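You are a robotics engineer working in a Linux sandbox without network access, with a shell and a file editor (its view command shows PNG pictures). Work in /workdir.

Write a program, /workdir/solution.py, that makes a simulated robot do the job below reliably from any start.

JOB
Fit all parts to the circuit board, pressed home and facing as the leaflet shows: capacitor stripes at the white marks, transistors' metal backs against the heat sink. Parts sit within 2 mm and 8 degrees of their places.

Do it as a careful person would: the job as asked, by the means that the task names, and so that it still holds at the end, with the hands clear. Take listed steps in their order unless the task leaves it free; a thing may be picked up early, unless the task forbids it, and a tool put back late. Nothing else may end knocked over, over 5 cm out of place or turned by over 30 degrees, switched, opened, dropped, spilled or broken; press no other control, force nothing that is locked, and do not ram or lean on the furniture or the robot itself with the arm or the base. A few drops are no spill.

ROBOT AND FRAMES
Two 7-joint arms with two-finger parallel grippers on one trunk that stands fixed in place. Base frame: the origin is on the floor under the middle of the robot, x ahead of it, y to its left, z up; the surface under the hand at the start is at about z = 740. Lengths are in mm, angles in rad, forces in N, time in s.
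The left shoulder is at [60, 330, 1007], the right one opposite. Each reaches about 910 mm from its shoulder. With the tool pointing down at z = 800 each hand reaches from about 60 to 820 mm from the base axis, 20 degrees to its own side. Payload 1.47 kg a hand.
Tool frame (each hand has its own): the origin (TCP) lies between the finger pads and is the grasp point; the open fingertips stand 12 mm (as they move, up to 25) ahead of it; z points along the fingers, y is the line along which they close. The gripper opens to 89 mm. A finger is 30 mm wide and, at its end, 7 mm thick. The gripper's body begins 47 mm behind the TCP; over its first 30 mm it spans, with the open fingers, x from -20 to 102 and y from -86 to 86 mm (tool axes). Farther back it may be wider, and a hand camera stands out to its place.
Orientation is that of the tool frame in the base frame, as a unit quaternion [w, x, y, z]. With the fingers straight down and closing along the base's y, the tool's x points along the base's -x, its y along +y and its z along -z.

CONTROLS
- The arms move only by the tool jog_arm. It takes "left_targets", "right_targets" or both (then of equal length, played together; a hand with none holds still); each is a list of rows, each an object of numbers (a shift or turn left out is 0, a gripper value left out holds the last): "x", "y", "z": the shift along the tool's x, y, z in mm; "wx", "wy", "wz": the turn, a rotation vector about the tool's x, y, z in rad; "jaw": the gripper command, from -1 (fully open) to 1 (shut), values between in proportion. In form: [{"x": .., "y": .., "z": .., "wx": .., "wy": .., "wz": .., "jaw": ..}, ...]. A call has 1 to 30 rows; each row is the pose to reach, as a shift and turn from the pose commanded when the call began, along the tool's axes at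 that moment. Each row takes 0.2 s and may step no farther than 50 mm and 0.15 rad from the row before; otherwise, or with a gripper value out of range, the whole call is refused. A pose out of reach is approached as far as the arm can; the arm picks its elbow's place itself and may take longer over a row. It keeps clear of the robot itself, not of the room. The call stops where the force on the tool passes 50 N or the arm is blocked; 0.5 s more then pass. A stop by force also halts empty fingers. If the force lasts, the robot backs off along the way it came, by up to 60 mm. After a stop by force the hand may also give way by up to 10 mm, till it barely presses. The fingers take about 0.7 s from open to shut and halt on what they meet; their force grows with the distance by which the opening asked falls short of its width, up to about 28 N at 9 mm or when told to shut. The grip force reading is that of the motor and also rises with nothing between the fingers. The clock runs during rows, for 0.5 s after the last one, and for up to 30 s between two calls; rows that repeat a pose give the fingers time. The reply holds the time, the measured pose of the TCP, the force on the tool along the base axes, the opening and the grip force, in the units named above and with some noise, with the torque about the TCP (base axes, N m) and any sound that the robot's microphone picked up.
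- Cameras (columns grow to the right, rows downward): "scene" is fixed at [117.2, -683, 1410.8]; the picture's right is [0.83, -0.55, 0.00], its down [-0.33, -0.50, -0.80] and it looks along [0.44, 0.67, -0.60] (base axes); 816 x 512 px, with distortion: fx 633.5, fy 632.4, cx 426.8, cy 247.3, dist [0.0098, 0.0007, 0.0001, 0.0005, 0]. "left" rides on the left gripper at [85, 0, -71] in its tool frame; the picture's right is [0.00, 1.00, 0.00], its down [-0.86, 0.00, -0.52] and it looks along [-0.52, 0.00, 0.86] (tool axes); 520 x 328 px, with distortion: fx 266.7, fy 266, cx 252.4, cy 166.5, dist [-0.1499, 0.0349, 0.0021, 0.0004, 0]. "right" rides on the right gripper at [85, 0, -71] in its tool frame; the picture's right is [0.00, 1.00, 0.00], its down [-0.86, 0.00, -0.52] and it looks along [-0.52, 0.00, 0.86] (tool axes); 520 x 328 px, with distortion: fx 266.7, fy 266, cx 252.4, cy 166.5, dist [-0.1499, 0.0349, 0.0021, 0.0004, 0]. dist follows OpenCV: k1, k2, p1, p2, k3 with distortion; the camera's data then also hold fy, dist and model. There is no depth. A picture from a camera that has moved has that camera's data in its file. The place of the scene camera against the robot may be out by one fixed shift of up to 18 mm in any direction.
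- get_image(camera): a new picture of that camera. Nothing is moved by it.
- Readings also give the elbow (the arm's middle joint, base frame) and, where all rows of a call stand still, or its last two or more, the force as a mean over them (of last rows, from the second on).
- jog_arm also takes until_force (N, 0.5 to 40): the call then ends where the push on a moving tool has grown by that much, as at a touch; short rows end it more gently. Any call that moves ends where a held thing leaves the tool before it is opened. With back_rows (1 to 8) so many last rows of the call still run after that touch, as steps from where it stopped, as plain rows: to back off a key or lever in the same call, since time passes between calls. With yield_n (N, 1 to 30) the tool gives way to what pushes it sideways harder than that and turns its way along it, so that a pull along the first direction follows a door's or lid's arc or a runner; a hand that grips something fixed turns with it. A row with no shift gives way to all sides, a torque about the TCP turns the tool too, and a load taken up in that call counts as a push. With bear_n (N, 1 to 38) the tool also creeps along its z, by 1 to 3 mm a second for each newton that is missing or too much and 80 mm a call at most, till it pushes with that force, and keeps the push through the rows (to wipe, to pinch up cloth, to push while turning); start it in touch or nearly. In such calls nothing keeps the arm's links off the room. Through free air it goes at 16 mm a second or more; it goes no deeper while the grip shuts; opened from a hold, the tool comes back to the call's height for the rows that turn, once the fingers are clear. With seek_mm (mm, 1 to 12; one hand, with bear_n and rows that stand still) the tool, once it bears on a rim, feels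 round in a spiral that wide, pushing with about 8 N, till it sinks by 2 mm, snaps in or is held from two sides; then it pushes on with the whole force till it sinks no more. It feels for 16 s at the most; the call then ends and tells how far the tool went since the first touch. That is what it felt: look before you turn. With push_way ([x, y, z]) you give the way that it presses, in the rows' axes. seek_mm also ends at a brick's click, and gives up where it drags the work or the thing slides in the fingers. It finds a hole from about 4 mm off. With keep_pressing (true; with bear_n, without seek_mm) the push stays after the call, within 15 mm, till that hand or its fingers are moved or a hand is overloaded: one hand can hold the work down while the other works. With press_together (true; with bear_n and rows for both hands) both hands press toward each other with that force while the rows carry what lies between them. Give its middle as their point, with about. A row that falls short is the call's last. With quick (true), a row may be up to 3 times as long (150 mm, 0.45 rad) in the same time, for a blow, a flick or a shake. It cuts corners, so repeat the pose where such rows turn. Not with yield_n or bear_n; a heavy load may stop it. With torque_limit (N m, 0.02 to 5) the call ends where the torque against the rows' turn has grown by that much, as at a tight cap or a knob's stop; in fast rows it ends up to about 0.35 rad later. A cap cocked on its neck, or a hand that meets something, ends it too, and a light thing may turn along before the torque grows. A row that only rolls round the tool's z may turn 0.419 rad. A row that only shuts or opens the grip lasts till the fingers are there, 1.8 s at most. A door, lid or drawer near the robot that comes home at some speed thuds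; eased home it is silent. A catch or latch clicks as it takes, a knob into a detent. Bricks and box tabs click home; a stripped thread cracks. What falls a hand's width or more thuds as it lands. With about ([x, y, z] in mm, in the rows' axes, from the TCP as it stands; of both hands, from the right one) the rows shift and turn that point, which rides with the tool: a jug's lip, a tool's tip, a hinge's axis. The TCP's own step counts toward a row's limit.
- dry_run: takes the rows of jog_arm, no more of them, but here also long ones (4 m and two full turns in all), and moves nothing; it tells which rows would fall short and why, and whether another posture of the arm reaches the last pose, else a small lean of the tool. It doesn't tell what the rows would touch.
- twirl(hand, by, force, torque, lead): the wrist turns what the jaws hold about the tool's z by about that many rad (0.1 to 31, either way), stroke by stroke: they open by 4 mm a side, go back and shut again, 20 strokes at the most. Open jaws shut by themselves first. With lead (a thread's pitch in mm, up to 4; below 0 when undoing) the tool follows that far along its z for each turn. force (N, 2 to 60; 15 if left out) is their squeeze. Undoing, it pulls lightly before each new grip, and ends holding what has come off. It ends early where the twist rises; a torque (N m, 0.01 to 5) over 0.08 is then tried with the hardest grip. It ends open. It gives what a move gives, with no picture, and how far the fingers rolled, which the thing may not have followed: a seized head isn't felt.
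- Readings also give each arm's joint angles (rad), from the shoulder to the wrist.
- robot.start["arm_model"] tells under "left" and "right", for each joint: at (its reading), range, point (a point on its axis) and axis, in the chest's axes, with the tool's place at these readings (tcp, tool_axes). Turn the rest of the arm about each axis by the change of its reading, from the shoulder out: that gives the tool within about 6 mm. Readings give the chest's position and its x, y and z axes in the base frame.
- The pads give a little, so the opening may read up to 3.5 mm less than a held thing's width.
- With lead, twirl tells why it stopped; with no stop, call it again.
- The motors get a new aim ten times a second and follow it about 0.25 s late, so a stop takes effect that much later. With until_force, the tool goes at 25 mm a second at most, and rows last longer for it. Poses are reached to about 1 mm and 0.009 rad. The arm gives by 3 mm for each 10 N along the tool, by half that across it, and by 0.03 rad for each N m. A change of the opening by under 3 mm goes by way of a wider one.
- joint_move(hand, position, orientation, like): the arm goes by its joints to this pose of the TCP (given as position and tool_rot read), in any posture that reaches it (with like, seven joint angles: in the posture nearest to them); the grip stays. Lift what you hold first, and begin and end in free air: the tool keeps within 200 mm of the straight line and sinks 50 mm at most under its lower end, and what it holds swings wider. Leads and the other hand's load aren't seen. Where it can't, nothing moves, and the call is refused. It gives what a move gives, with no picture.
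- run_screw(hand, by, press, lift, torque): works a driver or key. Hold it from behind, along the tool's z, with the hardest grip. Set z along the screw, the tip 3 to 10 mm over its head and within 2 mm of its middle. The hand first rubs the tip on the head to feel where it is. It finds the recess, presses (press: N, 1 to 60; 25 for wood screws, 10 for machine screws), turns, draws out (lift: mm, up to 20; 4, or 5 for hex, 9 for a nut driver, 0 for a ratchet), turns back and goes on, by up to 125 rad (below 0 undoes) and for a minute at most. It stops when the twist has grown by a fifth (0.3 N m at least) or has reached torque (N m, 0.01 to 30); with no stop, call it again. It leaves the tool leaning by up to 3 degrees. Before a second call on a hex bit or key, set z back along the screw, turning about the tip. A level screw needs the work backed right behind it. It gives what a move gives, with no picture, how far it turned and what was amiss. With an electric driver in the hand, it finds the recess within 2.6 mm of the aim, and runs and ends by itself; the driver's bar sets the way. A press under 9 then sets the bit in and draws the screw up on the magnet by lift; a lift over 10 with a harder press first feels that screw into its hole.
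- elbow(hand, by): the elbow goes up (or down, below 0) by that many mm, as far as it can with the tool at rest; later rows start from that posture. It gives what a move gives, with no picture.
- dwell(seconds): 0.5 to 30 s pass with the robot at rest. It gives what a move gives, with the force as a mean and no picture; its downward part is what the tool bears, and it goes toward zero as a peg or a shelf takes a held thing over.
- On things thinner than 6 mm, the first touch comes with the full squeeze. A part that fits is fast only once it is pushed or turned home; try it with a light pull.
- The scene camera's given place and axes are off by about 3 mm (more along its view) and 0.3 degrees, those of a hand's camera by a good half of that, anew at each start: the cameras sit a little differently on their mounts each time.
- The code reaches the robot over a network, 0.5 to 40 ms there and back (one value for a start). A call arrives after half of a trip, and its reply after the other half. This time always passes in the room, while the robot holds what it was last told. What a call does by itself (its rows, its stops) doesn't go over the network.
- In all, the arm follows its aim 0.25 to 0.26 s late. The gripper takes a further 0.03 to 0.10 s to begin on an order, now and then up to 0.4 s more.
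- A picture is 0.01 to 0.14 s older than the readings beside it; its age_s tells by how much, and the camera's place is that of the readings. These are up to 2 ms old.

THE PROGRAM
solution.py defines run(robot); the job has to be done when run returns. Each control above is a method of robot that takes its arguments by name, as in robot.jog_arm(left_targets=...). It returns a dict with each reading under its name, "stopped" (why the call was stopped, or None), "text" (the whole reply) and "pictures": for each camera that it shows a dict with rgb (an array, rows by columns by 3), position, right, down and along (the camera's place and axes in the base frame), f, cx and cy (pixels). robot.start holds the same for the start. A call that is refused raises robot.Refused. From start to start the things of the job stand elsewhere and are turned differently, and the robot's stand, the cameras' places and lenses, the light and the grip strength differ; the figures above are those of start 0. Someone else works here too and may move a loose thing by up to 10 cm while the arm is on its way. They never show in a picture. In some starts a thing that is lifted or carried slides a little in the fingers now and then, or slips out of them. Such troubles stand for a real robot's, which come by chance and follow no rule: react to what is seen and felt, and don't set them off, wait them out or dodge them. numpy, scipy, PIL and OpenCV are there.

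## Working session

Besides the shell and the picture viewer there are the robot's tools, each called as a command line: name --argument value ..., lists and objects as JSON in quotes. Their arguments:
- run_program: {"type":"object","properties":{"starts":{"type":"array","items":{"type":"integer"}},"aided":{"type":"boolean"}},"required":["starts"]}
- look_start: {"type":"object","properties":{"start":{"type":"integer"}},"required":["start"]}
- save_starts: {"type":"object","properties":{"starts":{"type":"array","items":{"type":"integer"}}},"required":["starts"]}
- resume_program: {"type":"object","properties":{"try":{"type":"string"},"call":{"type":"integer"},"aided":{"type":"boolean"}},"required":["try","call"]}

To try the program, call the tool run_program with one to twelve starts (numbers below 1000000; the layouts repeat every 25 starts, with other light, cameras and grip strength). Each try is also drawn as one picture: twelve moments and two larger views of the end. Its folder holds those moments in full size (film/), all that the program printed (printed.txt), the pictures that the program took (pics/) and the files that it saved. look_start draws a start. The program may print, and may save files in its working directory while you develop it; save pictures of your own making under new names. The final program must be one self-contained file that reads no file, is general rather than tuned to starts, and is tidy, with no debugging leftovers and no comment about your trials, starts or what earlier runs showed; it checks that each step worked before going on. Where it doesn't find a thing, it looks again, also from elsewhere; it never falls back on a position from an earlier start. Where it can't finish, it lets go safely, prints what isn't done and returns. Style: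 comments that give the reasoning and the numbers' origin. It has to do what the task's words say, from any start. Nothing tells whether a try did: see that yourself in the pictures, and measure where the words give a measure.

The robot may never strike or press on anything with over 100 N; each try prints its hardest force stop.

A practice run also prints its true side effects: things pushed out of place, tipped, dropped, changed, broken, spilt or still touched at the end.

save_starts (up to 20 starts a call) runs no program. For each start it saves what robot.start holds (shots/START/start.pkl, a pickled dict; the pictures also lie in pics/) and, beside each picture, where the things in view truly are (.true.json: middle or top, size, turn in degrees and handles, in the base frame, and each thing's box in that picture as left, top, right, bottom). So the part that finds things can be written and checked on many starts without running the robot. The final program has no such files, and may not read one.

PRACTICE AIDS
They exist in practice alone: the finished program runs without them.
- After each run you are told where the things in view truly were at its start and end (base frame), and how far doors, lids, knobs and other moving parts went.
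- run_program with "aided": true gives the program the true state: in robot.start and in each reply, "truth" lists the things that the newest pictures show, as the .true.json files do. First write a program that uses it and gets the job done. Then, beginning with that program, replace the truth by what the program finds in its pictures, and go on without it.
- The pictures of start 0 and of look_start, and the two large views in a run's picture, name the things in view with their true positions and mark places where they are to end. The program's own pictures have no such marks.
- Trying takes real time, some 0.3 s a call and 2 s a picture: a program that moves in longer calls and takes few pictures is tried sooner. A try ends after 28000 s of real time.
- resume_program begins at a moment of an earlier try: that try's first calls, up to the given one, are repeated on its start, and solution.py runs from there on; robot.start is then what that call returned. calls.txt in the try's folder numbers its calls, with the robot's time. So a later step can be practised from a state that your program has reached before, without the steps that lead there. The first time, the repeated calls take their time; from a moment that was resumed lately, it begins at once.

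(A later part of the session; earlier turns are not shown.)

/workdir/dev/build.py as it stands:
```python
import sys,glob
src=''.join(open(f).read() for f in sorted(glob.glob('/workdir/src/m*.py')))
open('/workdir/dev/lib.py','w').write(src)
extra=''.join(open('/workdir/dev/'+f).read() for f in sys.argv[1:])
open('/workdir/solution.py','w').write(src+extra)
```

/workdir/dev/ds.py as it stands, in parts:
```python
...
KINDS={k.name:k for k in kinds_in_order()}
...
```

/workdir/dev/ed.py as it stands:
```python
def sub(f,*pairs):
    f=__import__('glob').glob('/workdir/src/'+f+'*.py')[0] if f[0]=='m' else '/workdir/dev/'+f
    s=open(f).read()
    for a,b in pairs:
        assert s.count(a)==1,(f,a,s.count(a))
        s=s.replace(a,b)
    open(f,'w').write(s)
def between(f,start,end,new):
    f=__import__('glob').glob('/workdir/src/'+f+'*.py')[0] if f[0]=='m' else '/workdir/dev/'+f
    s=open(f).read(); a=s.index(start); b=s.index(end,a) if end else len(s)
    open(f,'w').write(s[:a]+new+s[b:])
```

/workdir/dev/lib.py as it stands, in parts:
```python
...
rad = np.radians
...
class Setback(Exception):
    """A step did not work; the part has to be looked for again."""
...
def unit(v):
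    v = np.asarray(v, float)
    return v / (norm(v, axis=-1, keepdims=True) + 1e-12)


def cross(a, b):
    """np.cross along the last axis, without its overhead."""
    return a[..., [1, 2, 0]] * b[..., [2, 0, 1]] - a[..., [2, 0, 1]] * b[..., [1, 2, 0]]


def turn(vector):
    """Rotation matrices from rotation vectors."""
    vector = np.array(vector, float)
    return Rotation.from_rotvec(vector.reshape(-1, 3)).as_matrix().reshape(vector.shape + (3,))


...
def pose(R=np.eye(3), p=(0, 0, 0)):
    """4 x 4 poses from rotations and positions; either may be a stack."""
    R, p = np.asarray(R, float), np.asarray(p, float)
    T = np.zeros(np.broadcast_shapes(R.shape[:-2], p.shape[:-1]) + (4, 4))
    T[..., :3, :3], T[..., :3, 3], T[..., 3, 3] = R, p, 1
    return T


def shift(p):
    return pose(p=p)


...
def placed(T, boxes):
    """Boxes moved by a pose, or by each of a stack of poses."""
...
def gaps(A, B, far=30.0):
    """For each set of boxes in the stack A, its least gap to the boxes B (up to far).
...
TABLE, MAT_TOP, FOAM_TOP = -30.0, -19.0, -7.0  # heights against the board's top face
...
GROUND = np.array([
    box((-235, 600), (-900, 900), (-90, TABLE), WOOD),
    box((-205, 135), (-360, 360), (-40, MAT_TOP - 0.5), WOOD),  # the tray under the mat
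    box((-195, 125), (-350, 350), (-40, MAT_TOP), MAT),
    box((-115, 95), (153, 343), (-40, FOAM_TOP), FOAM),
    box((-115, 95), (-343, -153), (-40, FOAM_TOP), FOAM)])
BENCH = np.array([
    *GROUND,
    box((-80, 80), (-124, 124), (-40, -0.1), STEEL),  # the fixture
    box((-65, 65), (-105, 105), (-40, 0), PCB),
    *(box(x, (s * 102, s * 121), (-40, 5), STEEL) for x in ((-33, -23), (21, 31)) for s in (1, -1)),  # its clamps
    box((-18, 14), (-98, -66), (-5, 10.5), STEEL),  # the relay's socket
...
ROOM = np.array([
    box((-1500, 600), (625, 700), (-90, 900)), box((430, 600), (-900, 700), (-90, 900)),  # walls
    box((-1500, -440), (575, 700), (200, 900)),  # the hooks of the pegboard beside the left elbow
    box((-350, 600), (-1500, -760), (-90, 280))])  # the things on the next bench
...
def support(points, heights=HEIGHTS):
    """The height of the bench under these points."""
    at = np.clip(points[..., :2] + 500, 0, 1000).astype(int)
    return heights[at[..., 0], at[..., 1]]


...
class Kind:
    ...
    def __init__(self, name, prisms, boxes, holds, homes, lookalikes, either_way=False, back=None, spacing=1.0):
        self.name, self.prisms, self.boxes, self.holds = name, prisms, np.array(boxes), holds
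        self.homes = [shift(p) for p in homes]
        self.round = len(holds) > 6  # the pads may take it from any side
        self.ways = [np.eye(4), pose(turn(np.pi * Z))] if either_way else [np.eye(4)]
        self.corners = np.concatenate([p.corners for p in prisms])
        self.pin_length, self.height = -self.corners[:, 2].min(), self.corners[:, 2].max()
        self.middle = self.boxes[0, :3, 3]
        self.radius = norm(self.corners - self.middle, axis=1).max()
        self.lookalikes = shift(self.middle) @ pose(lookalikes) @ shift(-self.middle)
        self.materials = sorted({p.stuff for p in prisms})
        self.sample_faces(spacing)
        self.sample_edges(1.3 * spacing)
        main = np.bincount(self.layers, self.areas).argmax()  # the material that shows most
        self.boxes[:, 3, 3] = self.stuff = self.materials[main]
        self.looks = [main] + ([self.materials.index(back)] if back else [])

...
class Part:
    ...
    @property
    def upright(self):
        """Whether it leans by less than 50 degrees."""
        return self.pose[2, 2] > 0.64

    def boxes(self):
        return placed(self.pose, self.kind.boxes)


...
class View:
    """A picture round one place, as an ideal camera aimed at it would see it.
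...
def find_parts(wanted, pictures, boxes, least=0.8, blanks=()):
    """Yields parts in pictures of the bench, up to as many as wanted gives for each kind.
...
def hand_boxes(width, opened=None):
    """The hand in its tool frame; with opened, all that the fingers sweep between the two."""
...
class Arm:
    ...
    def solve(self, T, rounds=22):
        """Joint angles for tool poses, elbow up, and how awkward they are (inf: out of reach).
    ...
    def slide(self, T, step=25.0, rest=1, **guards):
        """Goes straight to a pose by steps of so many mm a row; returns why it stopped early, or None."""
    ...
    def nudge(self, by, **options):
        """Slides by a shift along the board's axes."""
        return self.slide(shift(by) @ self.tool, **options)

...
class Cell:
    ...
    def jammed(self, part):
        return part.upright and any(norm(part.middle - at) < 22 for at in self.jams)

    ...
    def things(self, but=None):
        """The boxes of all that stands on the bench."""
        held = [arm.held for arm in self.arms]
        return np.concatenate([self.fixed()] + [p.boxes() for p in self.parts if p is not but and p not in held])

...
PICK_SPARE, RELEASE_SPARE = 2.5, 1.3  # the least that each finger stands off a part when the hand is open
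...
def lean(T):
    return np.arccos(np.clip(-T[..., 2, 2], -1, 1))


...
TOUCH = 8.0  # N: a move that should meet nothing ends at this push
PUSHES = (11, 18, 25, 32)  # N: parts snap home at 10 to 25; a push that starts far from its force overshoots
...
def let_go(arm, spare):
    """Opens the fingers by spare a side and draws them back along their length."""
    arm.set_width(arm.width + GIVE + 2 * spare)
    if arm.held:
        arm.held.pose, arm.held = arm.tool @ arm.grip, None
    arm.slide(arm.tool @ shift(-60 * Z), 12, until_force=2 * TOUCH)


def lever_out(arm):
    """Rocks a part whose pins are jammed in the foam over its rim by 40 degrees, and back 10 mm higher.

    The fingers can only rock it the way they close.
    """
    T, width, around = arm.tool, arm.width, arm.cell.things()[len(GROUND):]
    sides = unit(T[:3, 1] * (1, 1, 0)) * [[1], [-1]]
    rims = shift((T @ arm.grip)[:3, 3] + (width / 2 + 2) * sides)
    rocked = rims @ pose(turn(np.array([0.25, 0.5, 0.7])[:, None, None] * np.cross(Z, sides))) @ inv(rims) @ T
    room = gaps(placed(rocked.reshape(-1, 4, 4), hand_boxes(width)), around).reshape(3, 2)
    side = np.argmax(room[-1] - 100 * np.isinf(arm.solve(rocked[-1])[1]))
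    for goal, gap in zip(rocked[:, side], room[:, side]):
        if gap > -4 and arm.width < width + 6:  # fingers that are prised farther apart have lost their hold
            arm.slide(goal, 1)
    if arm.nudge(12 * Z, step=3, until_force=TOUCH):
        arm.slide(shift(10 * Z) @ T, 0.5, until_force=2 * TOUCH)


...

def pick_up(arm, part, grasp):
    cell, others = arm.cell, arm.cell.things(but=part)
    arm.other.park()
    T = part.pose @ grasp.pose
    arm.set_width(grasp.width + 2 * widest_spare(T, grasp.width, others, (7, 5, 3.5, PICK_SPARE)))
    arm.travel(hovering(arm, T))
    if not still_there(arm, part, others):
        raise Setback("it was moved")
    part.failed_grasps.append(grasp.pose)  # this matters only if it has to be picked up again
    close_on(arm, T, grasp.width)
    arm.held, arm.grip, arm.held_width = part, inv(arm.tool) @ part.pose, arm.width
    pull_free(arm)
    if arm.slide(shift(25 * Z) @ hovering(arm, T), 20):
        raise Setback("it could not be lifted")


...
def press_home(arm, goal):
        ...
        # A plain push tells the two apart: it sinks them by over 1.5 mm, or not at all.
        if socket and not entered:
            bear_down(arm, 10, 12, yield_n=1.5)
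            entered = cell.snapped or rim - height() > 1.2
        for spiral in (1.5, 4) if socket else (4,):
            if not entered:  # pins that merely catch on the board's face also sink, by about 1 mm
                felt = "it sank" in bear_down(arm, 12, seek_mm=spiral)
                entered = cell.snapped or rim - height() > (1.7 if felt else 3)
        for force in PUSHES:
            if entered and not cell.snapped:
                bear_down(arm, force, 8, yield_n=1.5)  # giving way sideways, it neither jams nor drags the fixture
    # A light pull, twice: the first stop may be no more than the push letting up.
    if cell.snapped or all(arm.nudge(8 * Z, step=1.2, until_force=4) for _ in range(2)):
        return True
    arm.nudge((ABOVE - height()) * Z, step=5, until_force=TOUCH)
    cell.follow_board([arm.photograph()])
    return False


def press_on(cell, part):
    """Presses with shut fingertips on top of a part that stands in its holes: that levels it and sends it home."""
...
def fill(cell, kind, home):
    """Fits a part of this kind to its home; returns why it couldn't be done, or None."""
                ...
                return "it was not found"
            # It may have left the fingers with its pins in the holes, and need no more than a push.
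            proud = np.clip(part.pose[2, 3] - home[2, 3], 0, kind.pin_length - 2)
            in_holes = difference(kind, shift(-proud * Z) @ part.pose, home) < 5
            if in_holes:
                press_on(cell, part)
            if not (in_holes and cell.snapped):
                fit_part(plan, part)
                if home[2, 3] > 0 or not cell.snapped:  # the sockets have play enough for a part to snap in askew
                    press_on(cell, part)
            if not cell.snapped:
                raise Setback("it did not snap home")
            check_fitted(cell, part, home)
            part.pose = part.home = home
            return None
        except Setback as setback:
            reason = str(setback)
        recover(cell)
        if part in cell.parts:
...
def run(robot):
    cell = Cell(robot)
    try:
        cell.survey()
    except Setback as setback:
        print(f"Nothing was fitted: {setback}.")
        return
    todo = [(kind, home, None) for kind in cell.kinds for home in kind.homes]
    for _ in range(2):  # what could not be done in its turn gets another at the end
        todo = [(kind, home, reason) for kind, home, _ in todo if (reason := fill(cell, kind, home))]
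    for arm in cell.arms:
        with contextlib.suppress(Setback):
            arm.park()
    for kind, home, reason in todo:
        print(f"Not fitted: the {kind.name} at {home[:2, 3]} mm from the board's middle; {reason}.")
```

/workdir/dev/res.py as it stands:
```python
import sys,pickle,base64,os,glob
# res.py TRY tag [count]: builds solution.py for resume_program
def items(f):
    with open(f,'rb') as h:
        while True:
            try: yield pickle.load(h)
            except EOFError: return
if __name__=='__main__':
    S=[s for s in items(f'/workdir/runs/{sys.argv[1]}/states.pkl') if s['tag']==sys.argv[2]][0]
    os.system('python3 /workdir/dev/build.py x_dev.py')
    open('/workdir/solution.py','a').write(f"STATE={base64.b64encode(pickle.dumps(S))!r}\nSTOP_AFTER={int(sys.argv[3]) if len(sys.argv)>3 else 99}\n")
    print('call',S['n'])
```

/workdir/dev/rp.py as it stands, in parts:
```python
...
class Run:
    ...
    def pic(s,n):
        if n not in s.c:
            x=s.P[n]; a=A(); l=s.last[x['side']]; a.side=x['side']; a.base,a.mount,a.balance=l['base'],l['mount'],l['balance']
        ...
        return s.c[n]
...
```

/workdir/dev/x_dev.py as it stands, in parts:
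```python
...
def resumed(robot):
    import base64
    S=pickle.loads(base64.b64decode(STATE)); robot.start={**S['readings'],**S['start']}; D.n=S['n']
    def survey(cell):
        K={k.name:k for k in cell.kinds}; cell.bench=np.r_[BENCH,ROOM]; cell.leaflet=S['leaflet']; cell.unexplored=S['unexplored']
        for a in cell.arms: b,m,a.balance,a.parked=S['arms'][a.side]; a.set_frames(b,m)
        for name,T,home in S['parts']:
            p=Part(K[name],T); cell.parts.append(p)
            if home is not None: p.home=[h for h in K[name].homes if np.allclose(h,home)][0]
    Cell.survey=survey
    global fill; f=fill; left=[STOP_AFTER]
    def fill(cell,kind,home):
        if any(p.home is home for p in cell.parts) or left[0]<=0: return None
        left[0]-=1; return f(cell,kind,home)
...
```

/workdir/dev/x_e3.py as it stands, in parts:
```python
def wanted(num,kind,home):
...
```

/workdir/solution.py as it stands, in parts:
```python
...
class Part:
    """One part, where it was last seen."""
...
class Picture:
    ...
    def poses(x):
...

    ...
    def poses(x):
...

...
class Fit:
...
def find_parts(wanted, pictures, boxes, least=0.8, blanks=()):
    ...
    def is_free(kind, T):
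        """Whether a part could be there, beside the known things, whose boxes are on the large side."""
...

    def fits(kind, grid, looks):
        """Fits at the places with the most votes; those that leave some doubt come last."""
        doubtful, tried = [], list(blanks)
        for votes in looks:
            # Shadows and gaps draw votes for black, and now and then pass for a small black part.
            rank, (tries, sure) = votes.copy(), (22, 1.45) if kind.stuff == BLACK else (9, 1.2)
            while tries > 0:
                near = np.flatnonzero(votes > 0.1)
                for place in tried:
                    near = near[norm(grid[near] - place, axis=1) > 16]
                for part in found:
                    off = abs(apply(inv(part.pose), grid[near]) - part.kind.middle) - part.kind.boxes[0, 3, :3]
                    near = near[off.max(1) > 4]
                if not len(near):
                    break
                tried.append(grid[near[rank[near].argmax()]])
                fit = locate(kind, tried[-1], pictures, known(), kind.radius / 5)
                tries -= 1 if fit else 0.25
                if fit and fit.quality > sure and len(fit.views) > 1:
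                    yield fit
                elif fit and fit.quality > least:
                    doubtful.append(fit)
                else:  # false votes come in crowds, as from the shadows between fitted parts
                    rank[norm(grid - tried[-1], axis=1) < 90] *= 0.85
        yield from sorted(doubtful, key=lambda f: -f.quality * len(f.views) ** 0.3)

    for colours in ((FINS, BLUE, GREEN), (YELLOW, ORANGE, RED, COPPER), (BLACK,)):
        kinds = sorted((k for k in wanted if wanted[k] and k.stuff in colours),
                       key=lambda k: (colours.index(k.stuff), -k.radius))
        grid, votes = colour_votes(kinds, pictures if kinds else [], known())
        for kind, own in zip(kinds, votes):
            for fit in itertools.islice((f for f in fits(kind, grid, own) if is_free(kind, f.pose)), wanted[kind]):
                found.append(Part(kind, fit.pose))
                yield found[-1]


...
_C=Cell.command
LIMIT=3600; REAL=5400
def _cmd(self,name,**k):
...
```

```bash
cd /workdir; for k in heat capacitor choke terminal; do python3 dev/ps.py $k 020 021 024 > /tmp/k.txt; echo "== $k $(wc -l < /tmp/k.txt) at-seek $(grep -cE 'lean[0-9]+ (\* )?12s:[-0-9.]+\*|lean[0-9]+ \* T' /tmp/k.txt)"; grep -vE 'lean[0-9]+ (\* )?12s:[-0-9.]+\*|lean[0-9]+ \* T' /tmp/k.txt | sed -E 's/ z\[[^]]*\] y\[[^]]*\]//' | cut -c1-170; done; grep "p w5.0 cost[01]\." /tmp/tr.txt | grep -E "F\[|ON" | sed -E 's/ z\[[^]]*\] y\[[^]]*\]//' | cut -c1-170
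```

```text
== heat 44 at-seek 20
s/020_start1 1 h w19.4 cost4.1 tip[ 0. 0. 28.6] lean1 12s:1.2 11:0.4* T[-1.4 4.3 0.4]
/020_start11 1 h w19.4 cost4.2 tip[ 0. 0. 28.6] lean1
/020_start14 1 h w19.4 cost4.2 tip[ 0. 0. 28.6] lean1 12s:-2.2 11:-3.3* T[-0.7 -2. -3.3]
/020_start15 1 h w19.4 cost4.2 tip[ 0. 0. 28.6] lean0 F[ 0.6 1.1 52.5]
/020_start15 1 h w19.4 cost4.2 tip[ 0. 0. 28.6] lean1 F[ 0.5 -0.5 51.3]
/020_start15 1 h w19.4 cost4.2 tip[ 0. 0. 28.6] lean0 F[ 0.2 0.3 52.4]
/020_start15 1 h w19.4 cost4.2 tip[ 0. 0. 28.6] lean0 F[-0.4 -1.2 51.9]
/020_start15 1 h w19.4 cost4.2 tip[ 0. 0. 28.6] lean0
/020_start15 1 h w19.4 cost4.2 tip[ 0. 0. 28.6] lean1 F[-1.1 0.7 53.2]
/020_start15 1 h w19.4 cost4.2 tip[ 0. 0. 28.6] lean1 F[-0.6 -1.2 53.1]
/020_start15 1 h w19.4 cost4.2 tip[ 0. 0. 28.6] lean3 F[ 0.6 -1.2 50.7]
/020_start15 1 h w19.4 cost4.2 tip[ 0. 0. 28.6] lean1 F[-0.7 -0. 52.2]
/020_start15 1 h w19.4 cost4.2 tip[ 0. 0. 28.6] lean0 F[ 0.3 -0.5 51.3]
/020_start15 1 h w19.4 cost4.2 tip[ 0. 0. 28.6] lean4 12s:3.8 11:3.6 18:3.2 25:-1.3 32:-1.6 T[ 0.2 0.3 -1.4] ON 11:67.3 18:66.8 25:65.9 32:65. *
/021_start27 1 h w19.4 cost4.9 tip[ 0. -20.7 30.3] lean15 12s:0.9 11:0.5 18:-1.2* T[-1.7 1.7 -1.2]
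/021_start31 1 p w19.4 cost1.6 tip[ 0. 0. 28.6] lean1 T[ 1.1 -0.1 14.7] ON
/021_start38 1 h w19.4 cost4.1 tip[ 0. 0. 28.6] lean1 12s:1.8 11:1.1* T[0.7 3.1 1.1]
/021_start47 1 p w19.4 cost3.2 tip[ 0. 20.7 30.3] lean15 12s:1. 11:1. 18:-0.4* T[-0.1 0.7 -0.4]
s/021_start5 1 p w19.4 cost1.6 tip[ 0. 0. 28.6] lean0 12s:-0.4 11:-1.6* T[ 0. 0.9 -1.6]
024_start105 1 p w19.4 cost1.5 tip[ 0. -17. 16.6] lean0 F[ 0.9 1.8 51.1]
024_start105 1 p w19.4 cost1.5 tip[ 0. -17. 16.6] lean1 12s:1.6 11:1.5 18:0.2* T[-0.6 1.8 0.2]
024_start111 1 h w19.4 cost4.2 tip[ 0. 0. 28.6] lean0 12s:0.9 11:0.5 18:-1.8* T[-0.9 -3.3 -1.8]
024_start112 1 h w19.4 cost4.2 tip[ 0. 0. 28.6] lean1
024_start122 1 p w19.4 cost3.3 tip[ 0. 20.7 30.3] lean15 12s:1.4 11:1.4 18:0.4* T[ 1.9 -1. 0.4]
== capacitor 101 at-seek 81
s/020_start1 2 h w25.0 cost3.9 tip[-0. -0. 22.] lean1 12s:4.7 F[-1.1 4. 52.6]
/020_start11 3 p w25.0 cost0.6 tip[ 0. -0. 3.3] lean1 12s:7. F[-2.1 0.7 52. ]
/020_start11 3 p w25.0 cost0.6 tip[ 0. -0. 3.3] lean0 12s:5.9 T[-5.4 -3.4 6. ] ON 11:57.2* 18:57.2
/020_start11 3 p w25.0 cost0.6 tip[ 0. -0. 3.3] lean0
/020_start11 3 h w25.0 cost3.9 tip[-0. 0. 22.] lean0 12s:2.9 F[ 1.1 -1. 51.7]
/020_start11 3 h w25.0 cost3.9 tip[-0. 0. 22.] lean25 12s:2.8 F[-0.4 -2.5 52.5]
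/020_start14 2 h w25.0 cost3.6 tip[ 0. 0. 19.] lean0 12s:2.2 11:1.7 18:0.1* T[0.3 1.2 0.1]
/020_start16 1 h w25.0 cost3.8 tip[-0. 0. 19.] lean0 12s:0.3 11:-0.6* T[ 0.2 1.6 -0.6]
/020_start16 2 h w25.0 cost5.4 tip[-1.7 -1.7 24.9] lean13 12s:0.6 11:0.3* T[ 0.2 -1.7 0.3]
/020_start17 1 p w25.0 cost0.6 tip[ 0. -0. 3.3] lean1 12s:7. 11:7. 18:6.9 25:1.6* T[ 0.1 -1.9 1.6]
/020_start19 1 p w25.0 cost0.7 tip[0. 0. 3.3] lean2 12s:3.9 11:3.5 18:0.4* T[-1.4 0.7 0.4]
/020_start19 2 h w25.0 cost3.8 tip[-0. 0. 22.] lean0 12s:-0.6 11:-1.7* T[ 0. 2.4 -1.7]
/020_start21 1 h w25.0 cost4.9 tip[ 0.5 -1.9 23.5] lean14 12s:0.2 11:0. 18:-5.3* T[ 0.2 -0.4 -5.3]
s/021_start3 3 h w25.0 cost3.6 tip[-0. -0. 19.] lean1 12s:0.7 11:-0.6* T[-0.4 -2.7 -0.6]
/021_start34 2 h w25.0 cost3.9 tip[-0. -0. 22.] lean2 12s:-0.5 11:-0.8* T[-2.4 -3.1 -0.8]
/021_start48 3 h w25.0 cost4.4 tip[-0. 0. 25.5] lean0 12s:2.8 11:0.4* T[-0.9 -1.3 0.4]
024_start100 1 h w25.0 cost3.4 tip[ 0. -0. 15.] lean2 12s:2.6 11:1.4* T[-1. -0.6 1.4]
024_start104 1 h w25.0 cost3.6 tip[-0. 0. 19.] lean3 12s:3.5 F[-3.4 -1.4 53. ]
024_start111 3 p w25.0 cost6.0 tip[0. 0. 3.3] lean13 12s:-1.8 11:-1.8 18:-2. 25:-8.8* T[-0.2 -0.9 -8.8]
024_start122 2 h w25.0 cost5.9 tip[ -2.7 -10.2 31.4] lean29 12s:0.2 11:-0. 18:-1.* T[ 1. 1.4 -1. ]
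== choke 30 at-seek 30
== terminal 66 at-seek 60
s/021_start3 2 h w26.0 cost4.1 tip[ 0.5 0. 12.5] lean0
/021_start31 1 h w26.0 cost3.9 tip[ 0.5 0. 11. ] lean0
024_start110 2 h w26.0 cost5.2 tip[ 1.8 0. 13.7] lean13
024_start122 1 h w26.0 cost4.3 tip[-0.8 0. 13.7] lean15
024_start122 1 h w26.0 cost4.6 tip[-0.8 0. 13.7] lean14 F[ 1.1 0.5 52.1]
024_start122 1 h w26.0 cost4.6 tip[-0.8 0. 13.7] lean16
s/020_start1 3 p w5.0 cost1.5 tip[ 0. -2.1 10.6] lean18 12s:6.2 F[-2.5 -0. 52.8]
/020_start14 3 p w5.0 cost0.7 tip[ 0. -0. 8.5] lean4 12s:7.3 F[ 1.9 -0.7 52.6]
/020_start15 4 p w5.0 cost0.7 tip[ 0. -0. 8.5] lean7 12s:9.2 11:9. 18:7.5 25:6. 32:-3.9 T[ 2.1 -2.1 -3.8] ON 11:53.3 18:52.6 25:51.3 32:50.1
/020_start19 3 p w5.0 cost0.7 tip[ 0. -0. 8.5] lean2 12s:8. F[ 7.1 4.4 52.7]
/020_start21 2 p w5.0 cost0.7 tip[ 0. -0. 8.5] lean5 12s:9.4 F[-9.7 -9.2 52.4]
024_start107 4 p w5.0 cost0.7 tip[ 0. -0. 8.5] lean6 12s:8.4 F[-15.7 -4.7 52.6]
024_start124 4 p w5.0 cost0.7 tip[ 0. -0. 8.5] lean4 12s:6.9 F[-1.3 -0.7 52.6]
024_start124 4 p w5.0 cost0.7 tip[ 0. -0. 8.5] lean3 12s:8.2 F[-13.9 -3.3 52.7]
```

```bash
cd /workdir; for k in relay yellow orange logic; do echo == $k; python3 dev/ps.py $k 024 | sed -E 's/ z\[[^]]*\] y\[[^]]*\] tip\[[^]]*\]//; s/024_start//' | cut -c1-150; done
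```

```text
== relay
100 1 p w27.4 cost0.6 lean1 10:14.9 11:14.7 18:10.* T[ 0.5 0.4 -0.5] ON 11:60.5 18:60.5
104 1 p w27.4 cost0.5 lean0 10:15.5 11:15.3 18:10.7* T[ 0.7 -0.7 0.2] ON 11:60.8 18:60.8
105 1 h w27.4 cost3.8 lean1
105 1 h w27.4 cost3.8 lean1 10:15.8 11:15. 18:10.6* T[-0. 1.4 0.1] ON 11:61.6 18:61.5
107 1 h w27.4 cost3.4 lean1 10:16.6 11:16.4 18:11.6* T[1.3 0.2 1.1] ON 11:60.8 18:60.7
110 1 h w27.4 cost3.4 lean2 F[ 0.8 -0.2 52.7]
110 1 h w27.4 cost3.4 lean1 10:14.9 11:14.6 18:10.1* T[-0.7 -1.1 -0.4] ON 11:60.6 18:60.6
111 1 h w27.4 cost3.5 lean18 10:15.4 11:15. 18:10.6* T[-0.8 1.2 0.1] ON 11:60.7 18:60.6
112 1 p w27.4 cost0.8 lean0 10:20.6 12s:20.6 12s:15.2 11:15.2 18:11.9* T[-1.6 1. 1.4] ON 11:58.4 18:58.4
115 1 p w27.4 cost0.9 lean0 10:16.2 11:15.8 18:11.2* T[-1.4 -0.1 0.7] ON 11:59. 18:58.9
122 1 h w27.4 cost3.6 lean1 10:22.2 12s:16.7 11:16.1 18:13.5* T[-0. 1.5 3. ] ON 11:59.4 18:59.4
124 1 h w27.4 cost3.5 lean16 10:15. 11:14.9 18:10.5* T[ 0.5 -0. 0. ] ON 11:59.8 18:59.7
== yellow
100 1 h w29.0 cost5.3 lean16 10:16.2 11:15.8 18:11.2* T[0.6 0.4 0.7] ON 11:56.5 18:56.3
104 1 p w29.0 cost6.8 lean29 10:16.9 11:16.4 18:11.9* T[ 0.5 -0.6 1.4] ON 11:56.9 18:56.8
105 1 h w8.6 cost3.4 lean0 10:15.5 11:15.2 18:10.9* T[-0.1 1. 0.4] ON 11:57.8 18:57.6
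107 1 h w8.6 cost3.4 lean1 10:14.8 11:14.5 18:9.9* T[ 0.8 0.1 -0.6] ON 11:55.9 18:55.8
110 1 h w8.6 cost3.4 lean1 10:14.5 11:14.4 18:9.6* T[ 1.8 0.6 -0.9] ON 11:55.3 18:55.2
111 1 h w8.6 cost3.6 lean1 F[-0.4 -0.3 52.6]
111 1 h w8.6 cost3.6 lean1 10:18.6 12s:18.3 12s:8.9* T[-1.8 -2.6 -1.6] ON 11:55.7 18:55.5
112 1 p w29.0 cost6.5 lean31 10:14.4 11:13.6 18:9.4* T[ 0.7 -0.3 -1.1] ON 11:54.5 18:54.4
115 1 h w8.6 cost3.7 lean1 10:15.3 11:15.1 18:10.5* T[ 1.3 -0. -0. ] ON 11:56.8 18:56.6
122 1 h w8.6 cost3.4 lean0 10:16.4 11:16.4 18:11.7* T[0.8 2.2 1.2] ON 11:55.4 18:55.3
124 1 h w8.6 cost3.6 lean2 10:15.4 11:15.1 18:10.8* T[1.3 0.5 0.3] ON 11:56.1 18:55.9
== orange
100 1 h w8.6 cost3.4 lean0 10:15.4 11:15.1 18:10.9* T[0.2 1.3 0.4] ON 11:55.7 18:55.5
104 1 p w29.0 cost4.4 lean28 10:15. 11:14.7 18:10.4* T[ 0.4 -0.9 -0.1] ON 11:57.2 18:56.9
105 1 h w8.6 cost3.4 lean1 10:20.9 12s:14.2 11:12.5* T[0.1 1.1 2. ] ON 11:57.8 18:57.7
107 1 h w8.6 cost3.4 lean1 10:15.7 11:15.2 18:11.* T[0.2 0.5 0.5] ON 11:56.2 18:56.
110 1 p w29.0 cost6.2 lean26 10:15.9 11:15.8 18:11.5* T[-0.4 -1.3 1. ] ON 11:57. 18:56.8
111 1 h w8.6 cost3.4 lean1 10:19.3 12s:12.8 11:10.8* T[-0.6 0.4 0.3] ON 11:57. 18:56.8
112 1 h w8.6 cost3.5 lean2 10:16.1 11:15.8 18:11.3* T[ 0.5 -0.1 0.8] ON 11:56.7 18:56.5
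115 1 h w8.6 cost5.3 lean1 10:15.4 11:15.1 18:10.4* T[ 1.5 0.3 -0.1] ON 11:56.9 18:56.7
122 1 h w29.0 cost4.6 lean15 10:16.2 11:15.9 18:11.2* T[ 1.4 -0.6 0.7] ON 11:57. 18:56.9
124 1 h w8.6 cost3.8 lean1 10:14.7 11:14.4 18:10.1* T[-1.1 -0.2 -0.4] ON 11:55.9 18:55.7
== logic
100 1 p w1.6 cost1.7 lean0 10:12.3 11:9.3* T[0.8 0.4 0.8] ON 11:59.1 18:58.7
104 1 p w1.6 cost1.7 lean1 10:13.1 11:10.3* T[ 0.2 -0.7 1.8] ON 11:59.2 18:58.5
105 1 p w1.6 cost1.7 lean0 10:13.3 11:12.9 18:10.2* T[-1.3 1.2 1.7] ON 11:59.5 18:58.4
107 1 p w1.6 cost1.7 lean0 10:12.8 11:9.5 18:9.4 25:8.2 32:7.8* T[ 1. 0.8 -0.7] ON 11:59.3 18:59.
110 1 p w1.6 cost1.7 lean2 10:11.9 11:9.3* T[-0.2 -0.6 0.8] ON 11:59.2 18:58.7
111 1 p w1.6 cost1.7 lean1 10:12.8 11:10.2 18:9.5* T[-0.4 0.6 1. ] ON 11:59. 18:58.8
112 1 p w1.6 cost1.7 lean1 10:12. 11:9.2* T[ 0.3 -0.4 0.7] ON 11:58.3 18:57.3
115 1 p w1.6 cost1.7 lean1 10:12.3 11:9.* T[ 1.1 -0.2 0.5] ON 11:59.1 18:58.8
122 1 p w1.6 cost1.7 lean0 10:11.8 11:9.2* T[ 1.3 -0.4 0.7] ON 11:59.3 18:58.6
124 1 p w1.6 cost2.1 lean1 10:11.4 11:8.3* T[ 0.9 0.3 -0.2] ON 11:58.2 18:57.9
```

```bash
cd /workdir; cat > /tmp/e3.py <<'EOF'
import sys; sys.path.insert(0,'/workdir/dev')
from ed import *
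between('m8','def lever_out(arm):','def pick_up(','''def rock(arm, pivots, turns):
    """Turns the held part about one of these pivots, by its rotation vector or as far as the hand has room."""
    width, around = arm.width, arm.cell.things()[len(GROUND):]
    steps = shift(pivots) @ pose(turn(np.multiply.outer([0.35, 0.7, 1], turns))) @ shift(-pivots) @ arm.tool
    room = gaps(placed(steps.reshape(-1, 4, 4), hand_boxes(width)), around).reshape(3, -1)
    best = np.argmax(room[-1] - 100 * np.isinf(arm.solve(steps[-1])[1]))
    for goal, gap in zip(steps[:, best], room[:, best]):
        if gap > -4 and arm.width < width + 6:  # fingers that are prised farther apart have lost their hold
            arm.slide(goal, 1)


def pull_free(arm):
    """Lifts the part just taken straight up. The pull is light, as the fixture weighs only about 11 N."""
    cell, part, T = arm.cell, arm.held, arm.tool
    foot, axis = part.pose[:3, 3], part.pose[:3, 2]

    def stuck():
        return arm.nudge(30 * Z, step=5, until_force=TOUCH)

    if not stuck():
        return
    if cell.jammed(part):
        # Rocking it over its rim by 0.7 rad, and back 10 mm higher, levers its pins out of the foam.
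        # The fingers can only rock it the way they close, so the grasp has to be chosen for that.
        sides = unit(T[:3, 1] * (1, 1, 0)) * [[1], [-1]]
        rock(arm, foot + (arm.width / 2 + 2) * sides, 0.7 * np.cross(Z, sides))
        if not stuck():
            return
        arm.slide(shift(10 * Z) @ T, 0.5, until_force=2 * TOUCH)
    elif part.standing and support(foot) == FOAM_TOP:
        cell.jams.append(part.middle)
    elif part.standing:  # pins that lean in their holes bind till the part is set upright
        rock(arm, np.array([[*foot[:2], support(foot)]]), [np.arccos(min(1, axis[2])) * unit(np.cross(axis, Z))])
    if stuck():
        let_go(arm, PICK_SPARE)
        raise Setback("it could not be lifted")


''')
sub('m2',('''    def upright(self):
        """Whether it leans by less than 50 degrees."""
        return self.pose[2, 2] > 0.64
''','''    def standing(self):
        """Whether its pins point down, to within 65 degrees."""
        return self.pose[2, 2] > np.cos(rad(65))
'''),("        self.middle = self.boxes[0, :3, 3]\n","        self.on_legs = min(p.corners[:, 2].min() for p in prisms if p.stuff != PIN) > 0  # its body stays off the board\n        self.middle = self.boxes[0, :3, 3]\n"))
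sub('m6',("part.upright","part.standing"))
sub('m8',("""        for force in PUSHES:
            if entered and not cell.snapped:
""","""        for force in PUSHES if lean(T) < rad(25) else PUSHES[:2]:  # with more, a leaning hand tips the part over
            if entered and not cell.snapped:
"""),
("""                if home[2, 3] > 0 or not cell.snapped:  # the sockets have play enough for a part to snap in askew
                    press_on(cell, part)
""","""                if cell.snapped and not kind.on_legs:  # the holes have play enough for a part to snap in askew
                    press_on(cell, part)
"""),
("""    todo = [(kind, home, None) for kind in cell.kinds for home in kind.homes]
    for _ in range(2):  # what could not be done in its turn gets another at the end
        todo = [(kind, home, reason) for kind, home, _ in todo if (reason := fill(cell, kind, home))]
""","""
    def left_over(places):
        return [(kind, home, reason) for kind, home, *_ in places if (reason := fill(cell, kind, home))]

    # What can't be done in its turn gets another before the next step's parts are in the way, and a last at the end.
    todo = []
    for kind in cell.kinds:
        todo += left_over(left_over((kind, home) for home in kind.homes))
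    todo = left_over(todo)
"""))
EOF
python3 /tmp/e3.py; grep -A8 "press_home" runs/024_start107/log.txt | grep -B5 -A3 "seek.*\[ *2[0-9]\." | cut -c1-330 | head -14; python3 dev/res.py 024_start105 transistor4 2; awk 'length>120' dev/lib.py
```

```text
   314    #207 joint_move left F [-0.7, -0.4, 0.4] w 4.6 [-38.8 220.1 107. ] 
   316    #208 joint_move left F [-0.1, 0.8, -0.5] w 4.6 [ 38.7 -53.8  51.8] 
   319    #209 jog_arm left F [-0.3, 0.0, -1.1] w 4.6 [ 35.7 -53.8  13.8] 
   320    #210 jog_arm left F [-1.3, 0.0, 0.2] w 4.6 [ 39.2 -53.   11. ] 
   321    #211 jog_arm left F [-1.1, -1.0, 0.2] w 4.6 [ 39.8 -54.7   9. ] stopped in row 3 (left hand): FORCE
   332    #212 jog_arm left F [2.9, 0.3, 7.2] M [0.05, -0.11, -0.02] 12 seek w 5.2 [ 28.5 -59.3   8.4] 
   334    #213 jog_arm left F [-0.4, 0.3, 0.8] w 5.1 [ 22.5 -57.9   8.6] 
--
   336    = board_movement [ 0.  -0.5] 0.00deg m0.5 v0.49 press_home [([545.0, 61.0], -90.0)]
call 469
```

```bash
cd /workdir/dev; export OMP_NUM_THREADS=1 OPENBLAS_NUM_THREADS=1; cat > t_mem.py <<'EOF'
from rp import *
import resource,lib
r=Run('024_start115')
pics=[r.pic(n) for n,p in r.P.items() if p['now']=='survey' and 'overview' in p['stage']]
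ob=[r.pic(n) for n,p in r.P.items() if p['now']=='survey' and 'overview' not in p['stage']][1:]
pics=ob[0:5:3]+pics[:9]+ob[5::3]+pics[9:]
K=KINDS['heat sink']
M=lambda:resource.getrusage(0).ru_maxrss//1024
V=lib.View.__init__
def vi(s,p,c,rad_,*a,**k):
    m=M(); V(s,p,c,rad_,*a,**k); print('view',s.half,np.round(c),round(float(min(999,rad_))),m,M())
lib.View.__init__=vi
S=next(items(r.dir+'/states.pkl'))
print(M())
for p in find_parts({K:1},pics,np.r_[BENCH,ROOM,S['leaflet']]): print(p.middle,M())
EOF
python3 t_mem.py | awk 'NR<3 || NR>22' | head -70
```

```text
136
view 240 [  7.   7. -84.] 999 143 190
view 240 [182. 243. -64.] 999 219 219
view 169 [ 68. 212.  17.] 123 219 219
view 171 [ 68. 212.  17.] 123 219 219
view 156 [ 68. 212.  17.] 123 219 219
view 223 [ 68. 212.  17.] 123 219 219
view 155 [ 64. 250.  12.] 123 219 219
view 172 [ 64. 250.  12.] 123 219 219
view 156 [ 64. 250.  12.] 123 219 222
view 204 [ 64. 250.  12.] 123 222 243
view 155 [ 64. 250.  12.] 123 249 249
view 172 [ 64. 250.  12.] 123 249 249
view 157 [ 64. 250.  12.] 123 249 249
view 204 [ 64. 250.  12.] 123 249 249
view 161 [ 68. 228.  11.] 123 249 249
view 163 [ 68. 228.  11.] 123 249 249
view 171 [ 68. 228.  11.] 123 249 249
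view 211 [ 68. 228.  11.] 123 249 249
view 156 [ 65. 250.  14.] 123 252 252
view 173 [ 65. 250.  14.] 123 252 259
view 157 [ 65. 250.  14.] 123 259 263
view 205 [ 65. 250.  14.] 123 263 285
view 155 [ 64. 250.  12.] 123 292 292
view 172 [ 64. 250.  12.] 123 292 292
view 157 [ 64. 250.  12.] 123 292 292
view 204 [ 64. 250.  12.] 123 292 292
view 149 [ 68. 296.  17.] 123 294 294
view 178 [ 68. 296.  17.] 123 294 294
view 153 [ 68. 296.  17.] 123 294 294
view 186 [ 68. 296.  17.] 123 294 294
view 152 [ 63. 260.  12.] 123 294 294
view 173 [ 63. 260.  12.] 123 294 294
view 156 [ 63. 260.  12.] 123 294 298
view 200 [ 63. 260.  12.] 123 298 318
view 155 [ 64. 250.  12.] 123 323 323
view 172 [ 64. 250.  12.] 123 323 323
view 156 [ 64. 250.  12.] 123 323 323
view 204 [ 64. 250.  12.] 123 323 325
view 176 [ 64. 276.  17.] 123 333 333
view 157 [ 64. 276.  17.] 123 333 333
view 196 [ 64. 276.  17.] 123 333 333
view 155 [ 64. 250.  12.] 123 333 333
view 172 [ 64. 250.  12.] 123 333 333
view 157 [ 64. 250.  12.] 123 333 333
view 204 [ 64. 250.  12.] 123 333 353
view 155 [ 64. 250.  12.] 123 361 361
view 172 [ 64. 250.  12.] 123 361 361
view 157 [ 64. 250.  12.] 123 361 361
view 204 [ 64. 250.  12.] 123 361 363
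view 169 [-144.   32.   -8.] 123 370 370
view 164 [-144.   32.   -8.] 123 370 370
view 140 [-144.   32.   -8.] 123 370 370
view 156 [-144.   32.   -8.] 123 370 370
view 178 [ 68. 196.  11.] 123 370 370
view 165 [ 68. 196.  11.] 123 370 370
view 153 [ 68. 196.  11.] 123 370 371
view 220 [ 68. 196.  11.] 123 371 401
view 159 [ 64. 235.  13.] 123 403 403
view 161 [ 64. 235.  13.] 123 403 408
view 171 [ 64. 235.  13.] 123 408 418
view 210 [ 64. 235.  13.] 123 418 440
view 156 [ 65. 250.  14.] 123 446 446
view 174 [ 65. 250.  14.] 123 446 446
view 157 [ 65. 250.  14.] 123 446 446
view 205 [ 65. 250.  14.] 123 446 446
view 156 [ 68. 316.  17.] 123 446 446
view 176 [ 68. 316.  17.] 123 446 446
view 150 [ 68. 316.  17.] 123 446 446
view 176 [ 68. 316.  17.] 123 446 446
```

```bash
cd /workdir; cat > /tmp/e4.py <<'EOF'
import sys; sys.path.insert(0,'/workdir/dev')
from ed import *
sub('m4',('''    def fits(kind, grid, looks):
        """Fits at the places with the most votes; those that leave some doubt come last."""''','''    def poses(kind, grid, looks):
        """Poses that fit at the places with the most votes; those that leave some doubt come last."""'''),
("                    yield fit\n","                    yield fit.pose\n"),
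("doubtful.append(fit)","doubtful.append((fit.quality * len(fit.views) ** 0.3, fit.pose))"),
("yield from sorted(doubtful, key=lambda f: -f.quality * len(f.views) ** 0.3)","yield from (T for _, T in sorted(doubtful, key=lambda entry: -entry[0]))"),
("for fit in itertools.islice((f for f in fits(kind, grid, own) if is_free(kind, f.pose)), wanted[kind]):\n                found.append(Part(kind, fit.pose))",
 "for T in itertools.islice((T for T in poses(kind, grid, own) if is_free(kind, T)), wanted[kind]):\n                found.append(Part(kind, T))"))
EOF
python3 /tmp/e4.py; python3 dev/res.py 024_start105 transistor4 2; sed -i 's/^LIMIT=3600/LIMIT=1300/' solution.py; sed -n 466,472p runs/024_start105/calls.txt | cut -c1-150
```

```text
call 469
466 772.0 s jog_arm
467 773.1 s jog_arm
468 774.0 s jog_arm
469 777.2 s jog_arm
470 780.5 s joint_move
471 783.8 s joint_move
472 783.8 s get_image
```

resume_program --try "024_start105" --call 469 --aided true

```text
start 105: the program ran to its end; ended at 852 s after 39 calls; force stops 0; side effects: pcb transistor0 is still touched; picture: runs/025_start105/film.png
truly, at the start (base frame, mm): power transistor middle [540.0, 286.0, 771.0], turned -90.0 degrees; power transistor middle [540.0, 238.0, 771.0], turned -90.0 degrees; power transistor middle [540.0, 190.0, 771.0], turned 90.0 degrees; power transistor middle [540.0, 142.0, 771.0], turned -90.0 degrees; heat sink middle [610.0, 211.0, 778.0], turned -90.0 degrees; capacitor middle [605.0, -229.0, 776.0], turned -90.0 degrees; capacitor middle [708.0, -284.0, 759.0], turned 95.0 degrees; capacitor middle [583.0, -423.0, 752.0], turned -174.0 degrees; choke coil middle [389.0, -61.0, 759.0], turned -145.0 degrees; relay middle [413.0, -186.0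, 768.0], turned 170.0 degrees; screw terminal middle [352.0, 44.0, 758.0], turned 90.0 degrees; screw terminal middle [508.0, 342.0, 747.0], turned -98.0 degrees; logic card middle [474.0, 146.0, 772.0], turned -90.0 degrees; orange blade fuse middle [401.0, -386.0, 755.0], turned 30.0 degrees; yellow blade fuse middle [542.0, -437.0, 744.0], turned -94.0 degrees; circuit board fixture middle [545.0, -39.0, 766.0], turned -90.0 degrees
truly, at the end (base frame, mm): power transistor middle [581.0, -43.0, 829.0], turned -89.0 degrees; power transistor middle [540.0, 238.0, 771.0], turned -90.0 degrees; power transistor middle [585.0, -19.0, 778.0], turned -89.0 degrees; power transistor middle [585.0, 17.0, 778.0], turned -89.0 degrees; heat sink middle [610.0, 211.0, 778.0], turned -90.0 degrees; capacitor middle [605.0, -229.0, 776.0], turned -90.0 degrees; capacitor middle [708.0, -284.0, 759.0], turned 95.0 degrees; capacitor middle [583.0, -423.0, 752.0], turned -174.0 degrees; choke coil middle [390.0, -62.0, 759.0], turned -145.0 degrees; screw terminal middle [352.0, 44.0, 758.0], turned 90.0 degrees; screw terminal middle [508.0, 342.0, 747.0], turned -98.0 degrees; logic card middle [474.0, 146.0, 772.0], turned -90.0 degrees; orange blade fuse middle [401.0, -386.0, 755.0], turned 30.0 degrees; yellow blade fuse middle [542.0, -437.0, 744.0], turned -94.0 degrees; circuit board fixture middle [547.0, -38.0, 766.0], turned -89.0 degrees; controller job board middle [510.0, -39.0, 751.0], turned -90.0 degrees
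    elif press_home(arm, plan.home @ part.kind.ways[costs.argmin()]):
         ~~~~~~~~~~^^^^^^^^^^^^^^^^^^^^^^^^^^^^^^^^^^^^^^^^^^^^^^^^^
  File "solution.py", line 2407, in w
    try: r=f(*a,**k)
           ~^^^^^^^^
  File "solution.py", line 2215, in press_home
    cell.follow_board([arm.photograph()])
    ~~~~~~~~~~~~~~~~~^^^^^^^^^^^^^^^^^^^^
  File "solution.py", line 1576, in follow_board
    T, likeness = board_movement(self.bare_board, board_print(pictures, self.things()))
                  ~~~~~~~~~~~~~~^^^^^^^^^^^^^^^^^^^^^^^^^^^^^^^^^^^^^^^^^^^^^^^^^^^^^^^
  File "solution.py", line 2407, in w
    try: r=f(*a,**k)
           ~^^^^^^^^
  File "solution.py", line 652, in board_movement
    best, (rows, columns), reach = (np.eye(4), 0.0), before.shape, 40
                                                     ^^^^^^^^^^^^
AttributeError: 'NoneType' object has no attribute 'shape'

sim 852 real 422 cpu 3 MB 168 calls 508 insp 1 |
```

```bash
cd /workdir; cut -c1-200 runs/025_start105/log.txt | head -32; sed -i "s/^    Cell.survey=survey$/    Cell.survey=survey; Cell.follow_board=lambda *a:None/" dev/x_dev.py; for s in 105 110 111 122; do grep -B7 "= press_home False" runs/024_start$s/log.txt | grep -v board_mov | cut -c1-150; echo; done | head -50
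```

```text
   777  fill ######## transistor3 cpu 1 real 360 call 469 MEM113
   777    look_at transistor [44. -8. 17.] z[-0.1   0.72  0.68]
   788     = locate transistor q1.83 c1.46[1.9 1.  1.4] o0.64 lead170 d[-1.4  1.1  0.3] 3.7deg ERR[ 0.9 -0.3  0.5] yaw0 tilt1(47)
   788   pick_up right w5.0 cost2.1 z[ 0.   0.3 -1. ] y[-1. -0. -0.] tip[ 0.  -8.3  7.9] lean33
   792    = still_there True q1.59 c1.32[1.3] o0.56 lead0
   797    = close_on width 5.2 of 5.0 off [-0.   1.9 -0.6]
   798     #483 jog_arm right F [-0.7, -0.2, 0.7] w 5.2 [ 43.3 -17.2   8.8] stopped in row 2 (right hand): FORCE
   812   inspect right
   828    = fit_in_hand q1.15 c0.51[2.  0.  0.2 0.2] o0.42 lead193 d[ 1.2  2.1 -0.5] 3.0deg w5.2 y[-1.  0.  0.] MEM164
   828   = inspect ERR[-0.5 -1.4  2.5] yaw-1 tilt3(53)
   828   press_home right lean18
   831    #500 joint_move right F [-0.3, 0.2, -0.1] w 4.9 [ -43.9 -219.6  106.3] 
   834    #501 joint_move right F [-0.4, 0.4, 1.0] w 4.9 [ 38.7 -18.   52.2] 
   836    #502 jog_arm right F [0.4, 1.1, -1.2] w 4.9 [ 38.5 -17.8  13.2] 
   837    #503 jog_arm right F [-0.4, -0.2, -0.9] w 4.9 [ 37.9 -18.7  11.4] 
   838    #504 jog_arm right F [0.5, 0.1, 0.1] w 4.9 [ 38.5 -18.    9.8] stopped in row 3 (right hand): FORCE
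   848    #505 jog_arm right F [-4.7, -2.6, 8.9] M [0.02, 0.14, 0.0] 12 seek w 4.9 [34.3 -7.2  9.1] 
   850    #506 jog_arm right F [0.8, 0.2, 0.0] w 4.9 [35.3 -7.4 11.4] 
   852    #507 jog_arm right F [0.3, -0.8, -0.1] w 4.9 [35.5 -6.6 52.5] 
Traceback (most recent call last):
  File "solution.py", line 2516, in run
    try: _run(robot)
         ~~~~^^^^^^^
  File "solution.py", line 2369, in run
    todo += left_over(left_over((kind, home) for home in kind.homes))
                      ~~~~~~~~~^^^^^^^^^^^^^^^^^^^^^^^^^^^^^^^^^^^^^
  File "solution.py", line 2364, in left_over
    return [(kind, home, reason) for kind, home, *_ in places if (reason := fill(cell, kind, home))]
                                                                            ~~~~^^^^^^^^^^^^^^^^^^
  File "solution.py", line 2512, in fill
    left[0]-=1; return f(cell,kind,home)
                       ~^^^^^^^^^^^^^^^^

   843    #500 joint_move left F [-0.7, 0.2, 0.7] w 28.1 [-43.2 -98.2  91.6] 
   844    #501 joint_move left F [-0.3, -1.2, 0.3] w 28.1 [ -2.5 -82.9  62.4] 
   846    #502 jog_arm left F [-1.4, 0.5, -1.0] w 28.1 [ -1.7 -81.1  24.8] 
   847    #503 jog_arm left F [0.3, 0.9, 2.9] w 28.1 [ -1.9 -81.8  24.9] 
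   849    #504 jog_arm left F [-0.7, -1.1, -0.7] w 28.1 [ -2.4 -81.6  30.5] 
   851    #505 jog_arm left F [-0.3, 0.6, -0.5] w 28.1 [ -1.2 -82.2  63.2] 
   851   = press_home False [ 0.8 -0.2 52.7] 0.2deg

   642    #374 jog_arm right F [-4.2, -1.2, 17.0] M [-0.01, -0.15, -0.05] 18  w 15.9 [ 37.5 -56.    2. ] 
   644    #375 jog_arm right F [-3.1, -0.2, 22.6] M [-0.08, -0.12, 0.04] 25  w 15.9 [ 29.5 -56.3 -14.4] 
   646    #376 jog_arm right F [-0.7, -0.7, 32.9] M [-0.17, -0.28, 0.05] 32  w 15.9 [ 29.7 -56.3 -14.4] 
   648    #377 jog_arm right F [-0.9, 0.1, 1.5] w 15.9 [ 29.5 -56.4 -14.2] stopped in row 5 (right hand): FORCE
   650    #378 jog_arm right F [0.2, 0.5, -0.9] w 15.9 [ 29.6 -56.7  -6.5] 
   653    #379 jog_arm right F [0.3, 0.3, 0.4] w 15.9 [ 29.2 -57.1  51.6] 
   653   = press_home False [-9.1 -3.1 51.6] 2.5deg
--
  1988    #1147 joint_move right F [0.4, 0.6, 0.4] w 8.7 [ -42.  -220.7  102.9] 
  1990    #1148 joint_move right F [-0.6, 0.1, 0.3] w 8.7 [-50.3 -82.5  62.4] 
  1992    #1149 jog_arm right F [0.5, -1.0, -0.2] w 8.7 [-49.5 -83.   25.2] 
  1993    #1150 jog_arm right F [-0.5, -1.0, 4.6] w 8.7 [-49.3 -83.2  24. ] 
  1995    #1151 jog_arm right F [0.0, 0.5, 0.4] w 8.7 [-50.7 -84.   28.9] 
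  1997    #1152 jog_arm right F [-0.1, -0.6, -0.5] w 8.7 [-50.4 -83.3  63.1] 
  1997   = press_home False [-0.4 -0.3 52.6] 0.5deg

  1408    #826 joint_move right F [-0.2, 0.8, -0.3] w 26.1 [ -45.  -220.3  102.2] 
  1409    #827 joint_move right F [0.3, 1.2, -0.4] w 26.1 [-51.3  83.6  51.4] 
  1411    #828 jog_arm right F [-0.1, 0.6, -0.7] w 26.1 [-52.9  83.4  12. ] 
  1412    #829 jog_arm right F [0.9, -0.3, 2.4] w 26.1 [-52.   84.4  10.2] 
  1414    #830 jog_arm right F [-0.2, -0.2, -0.6] w 26.1 [-52.   84.8  16.6] 
  1417    #831 jog_arm right F [0.3, -0.1, 0.2] w 26.1 [-50.9  84.5  52.1] 
  1417   = press_home False [ 1.1  0.5 52.1] 0.1deg
```

```bash
cd /workdir; python3 dev/build.py x_dev.py; cp -r src /tmp/src_026; grep -c "" solution.py; grep -n "^LIMIT\|^STATE" solution.py
```

```text
2519
2479:LIMIT=3600; REAL=5400
2498:STATE=None
```

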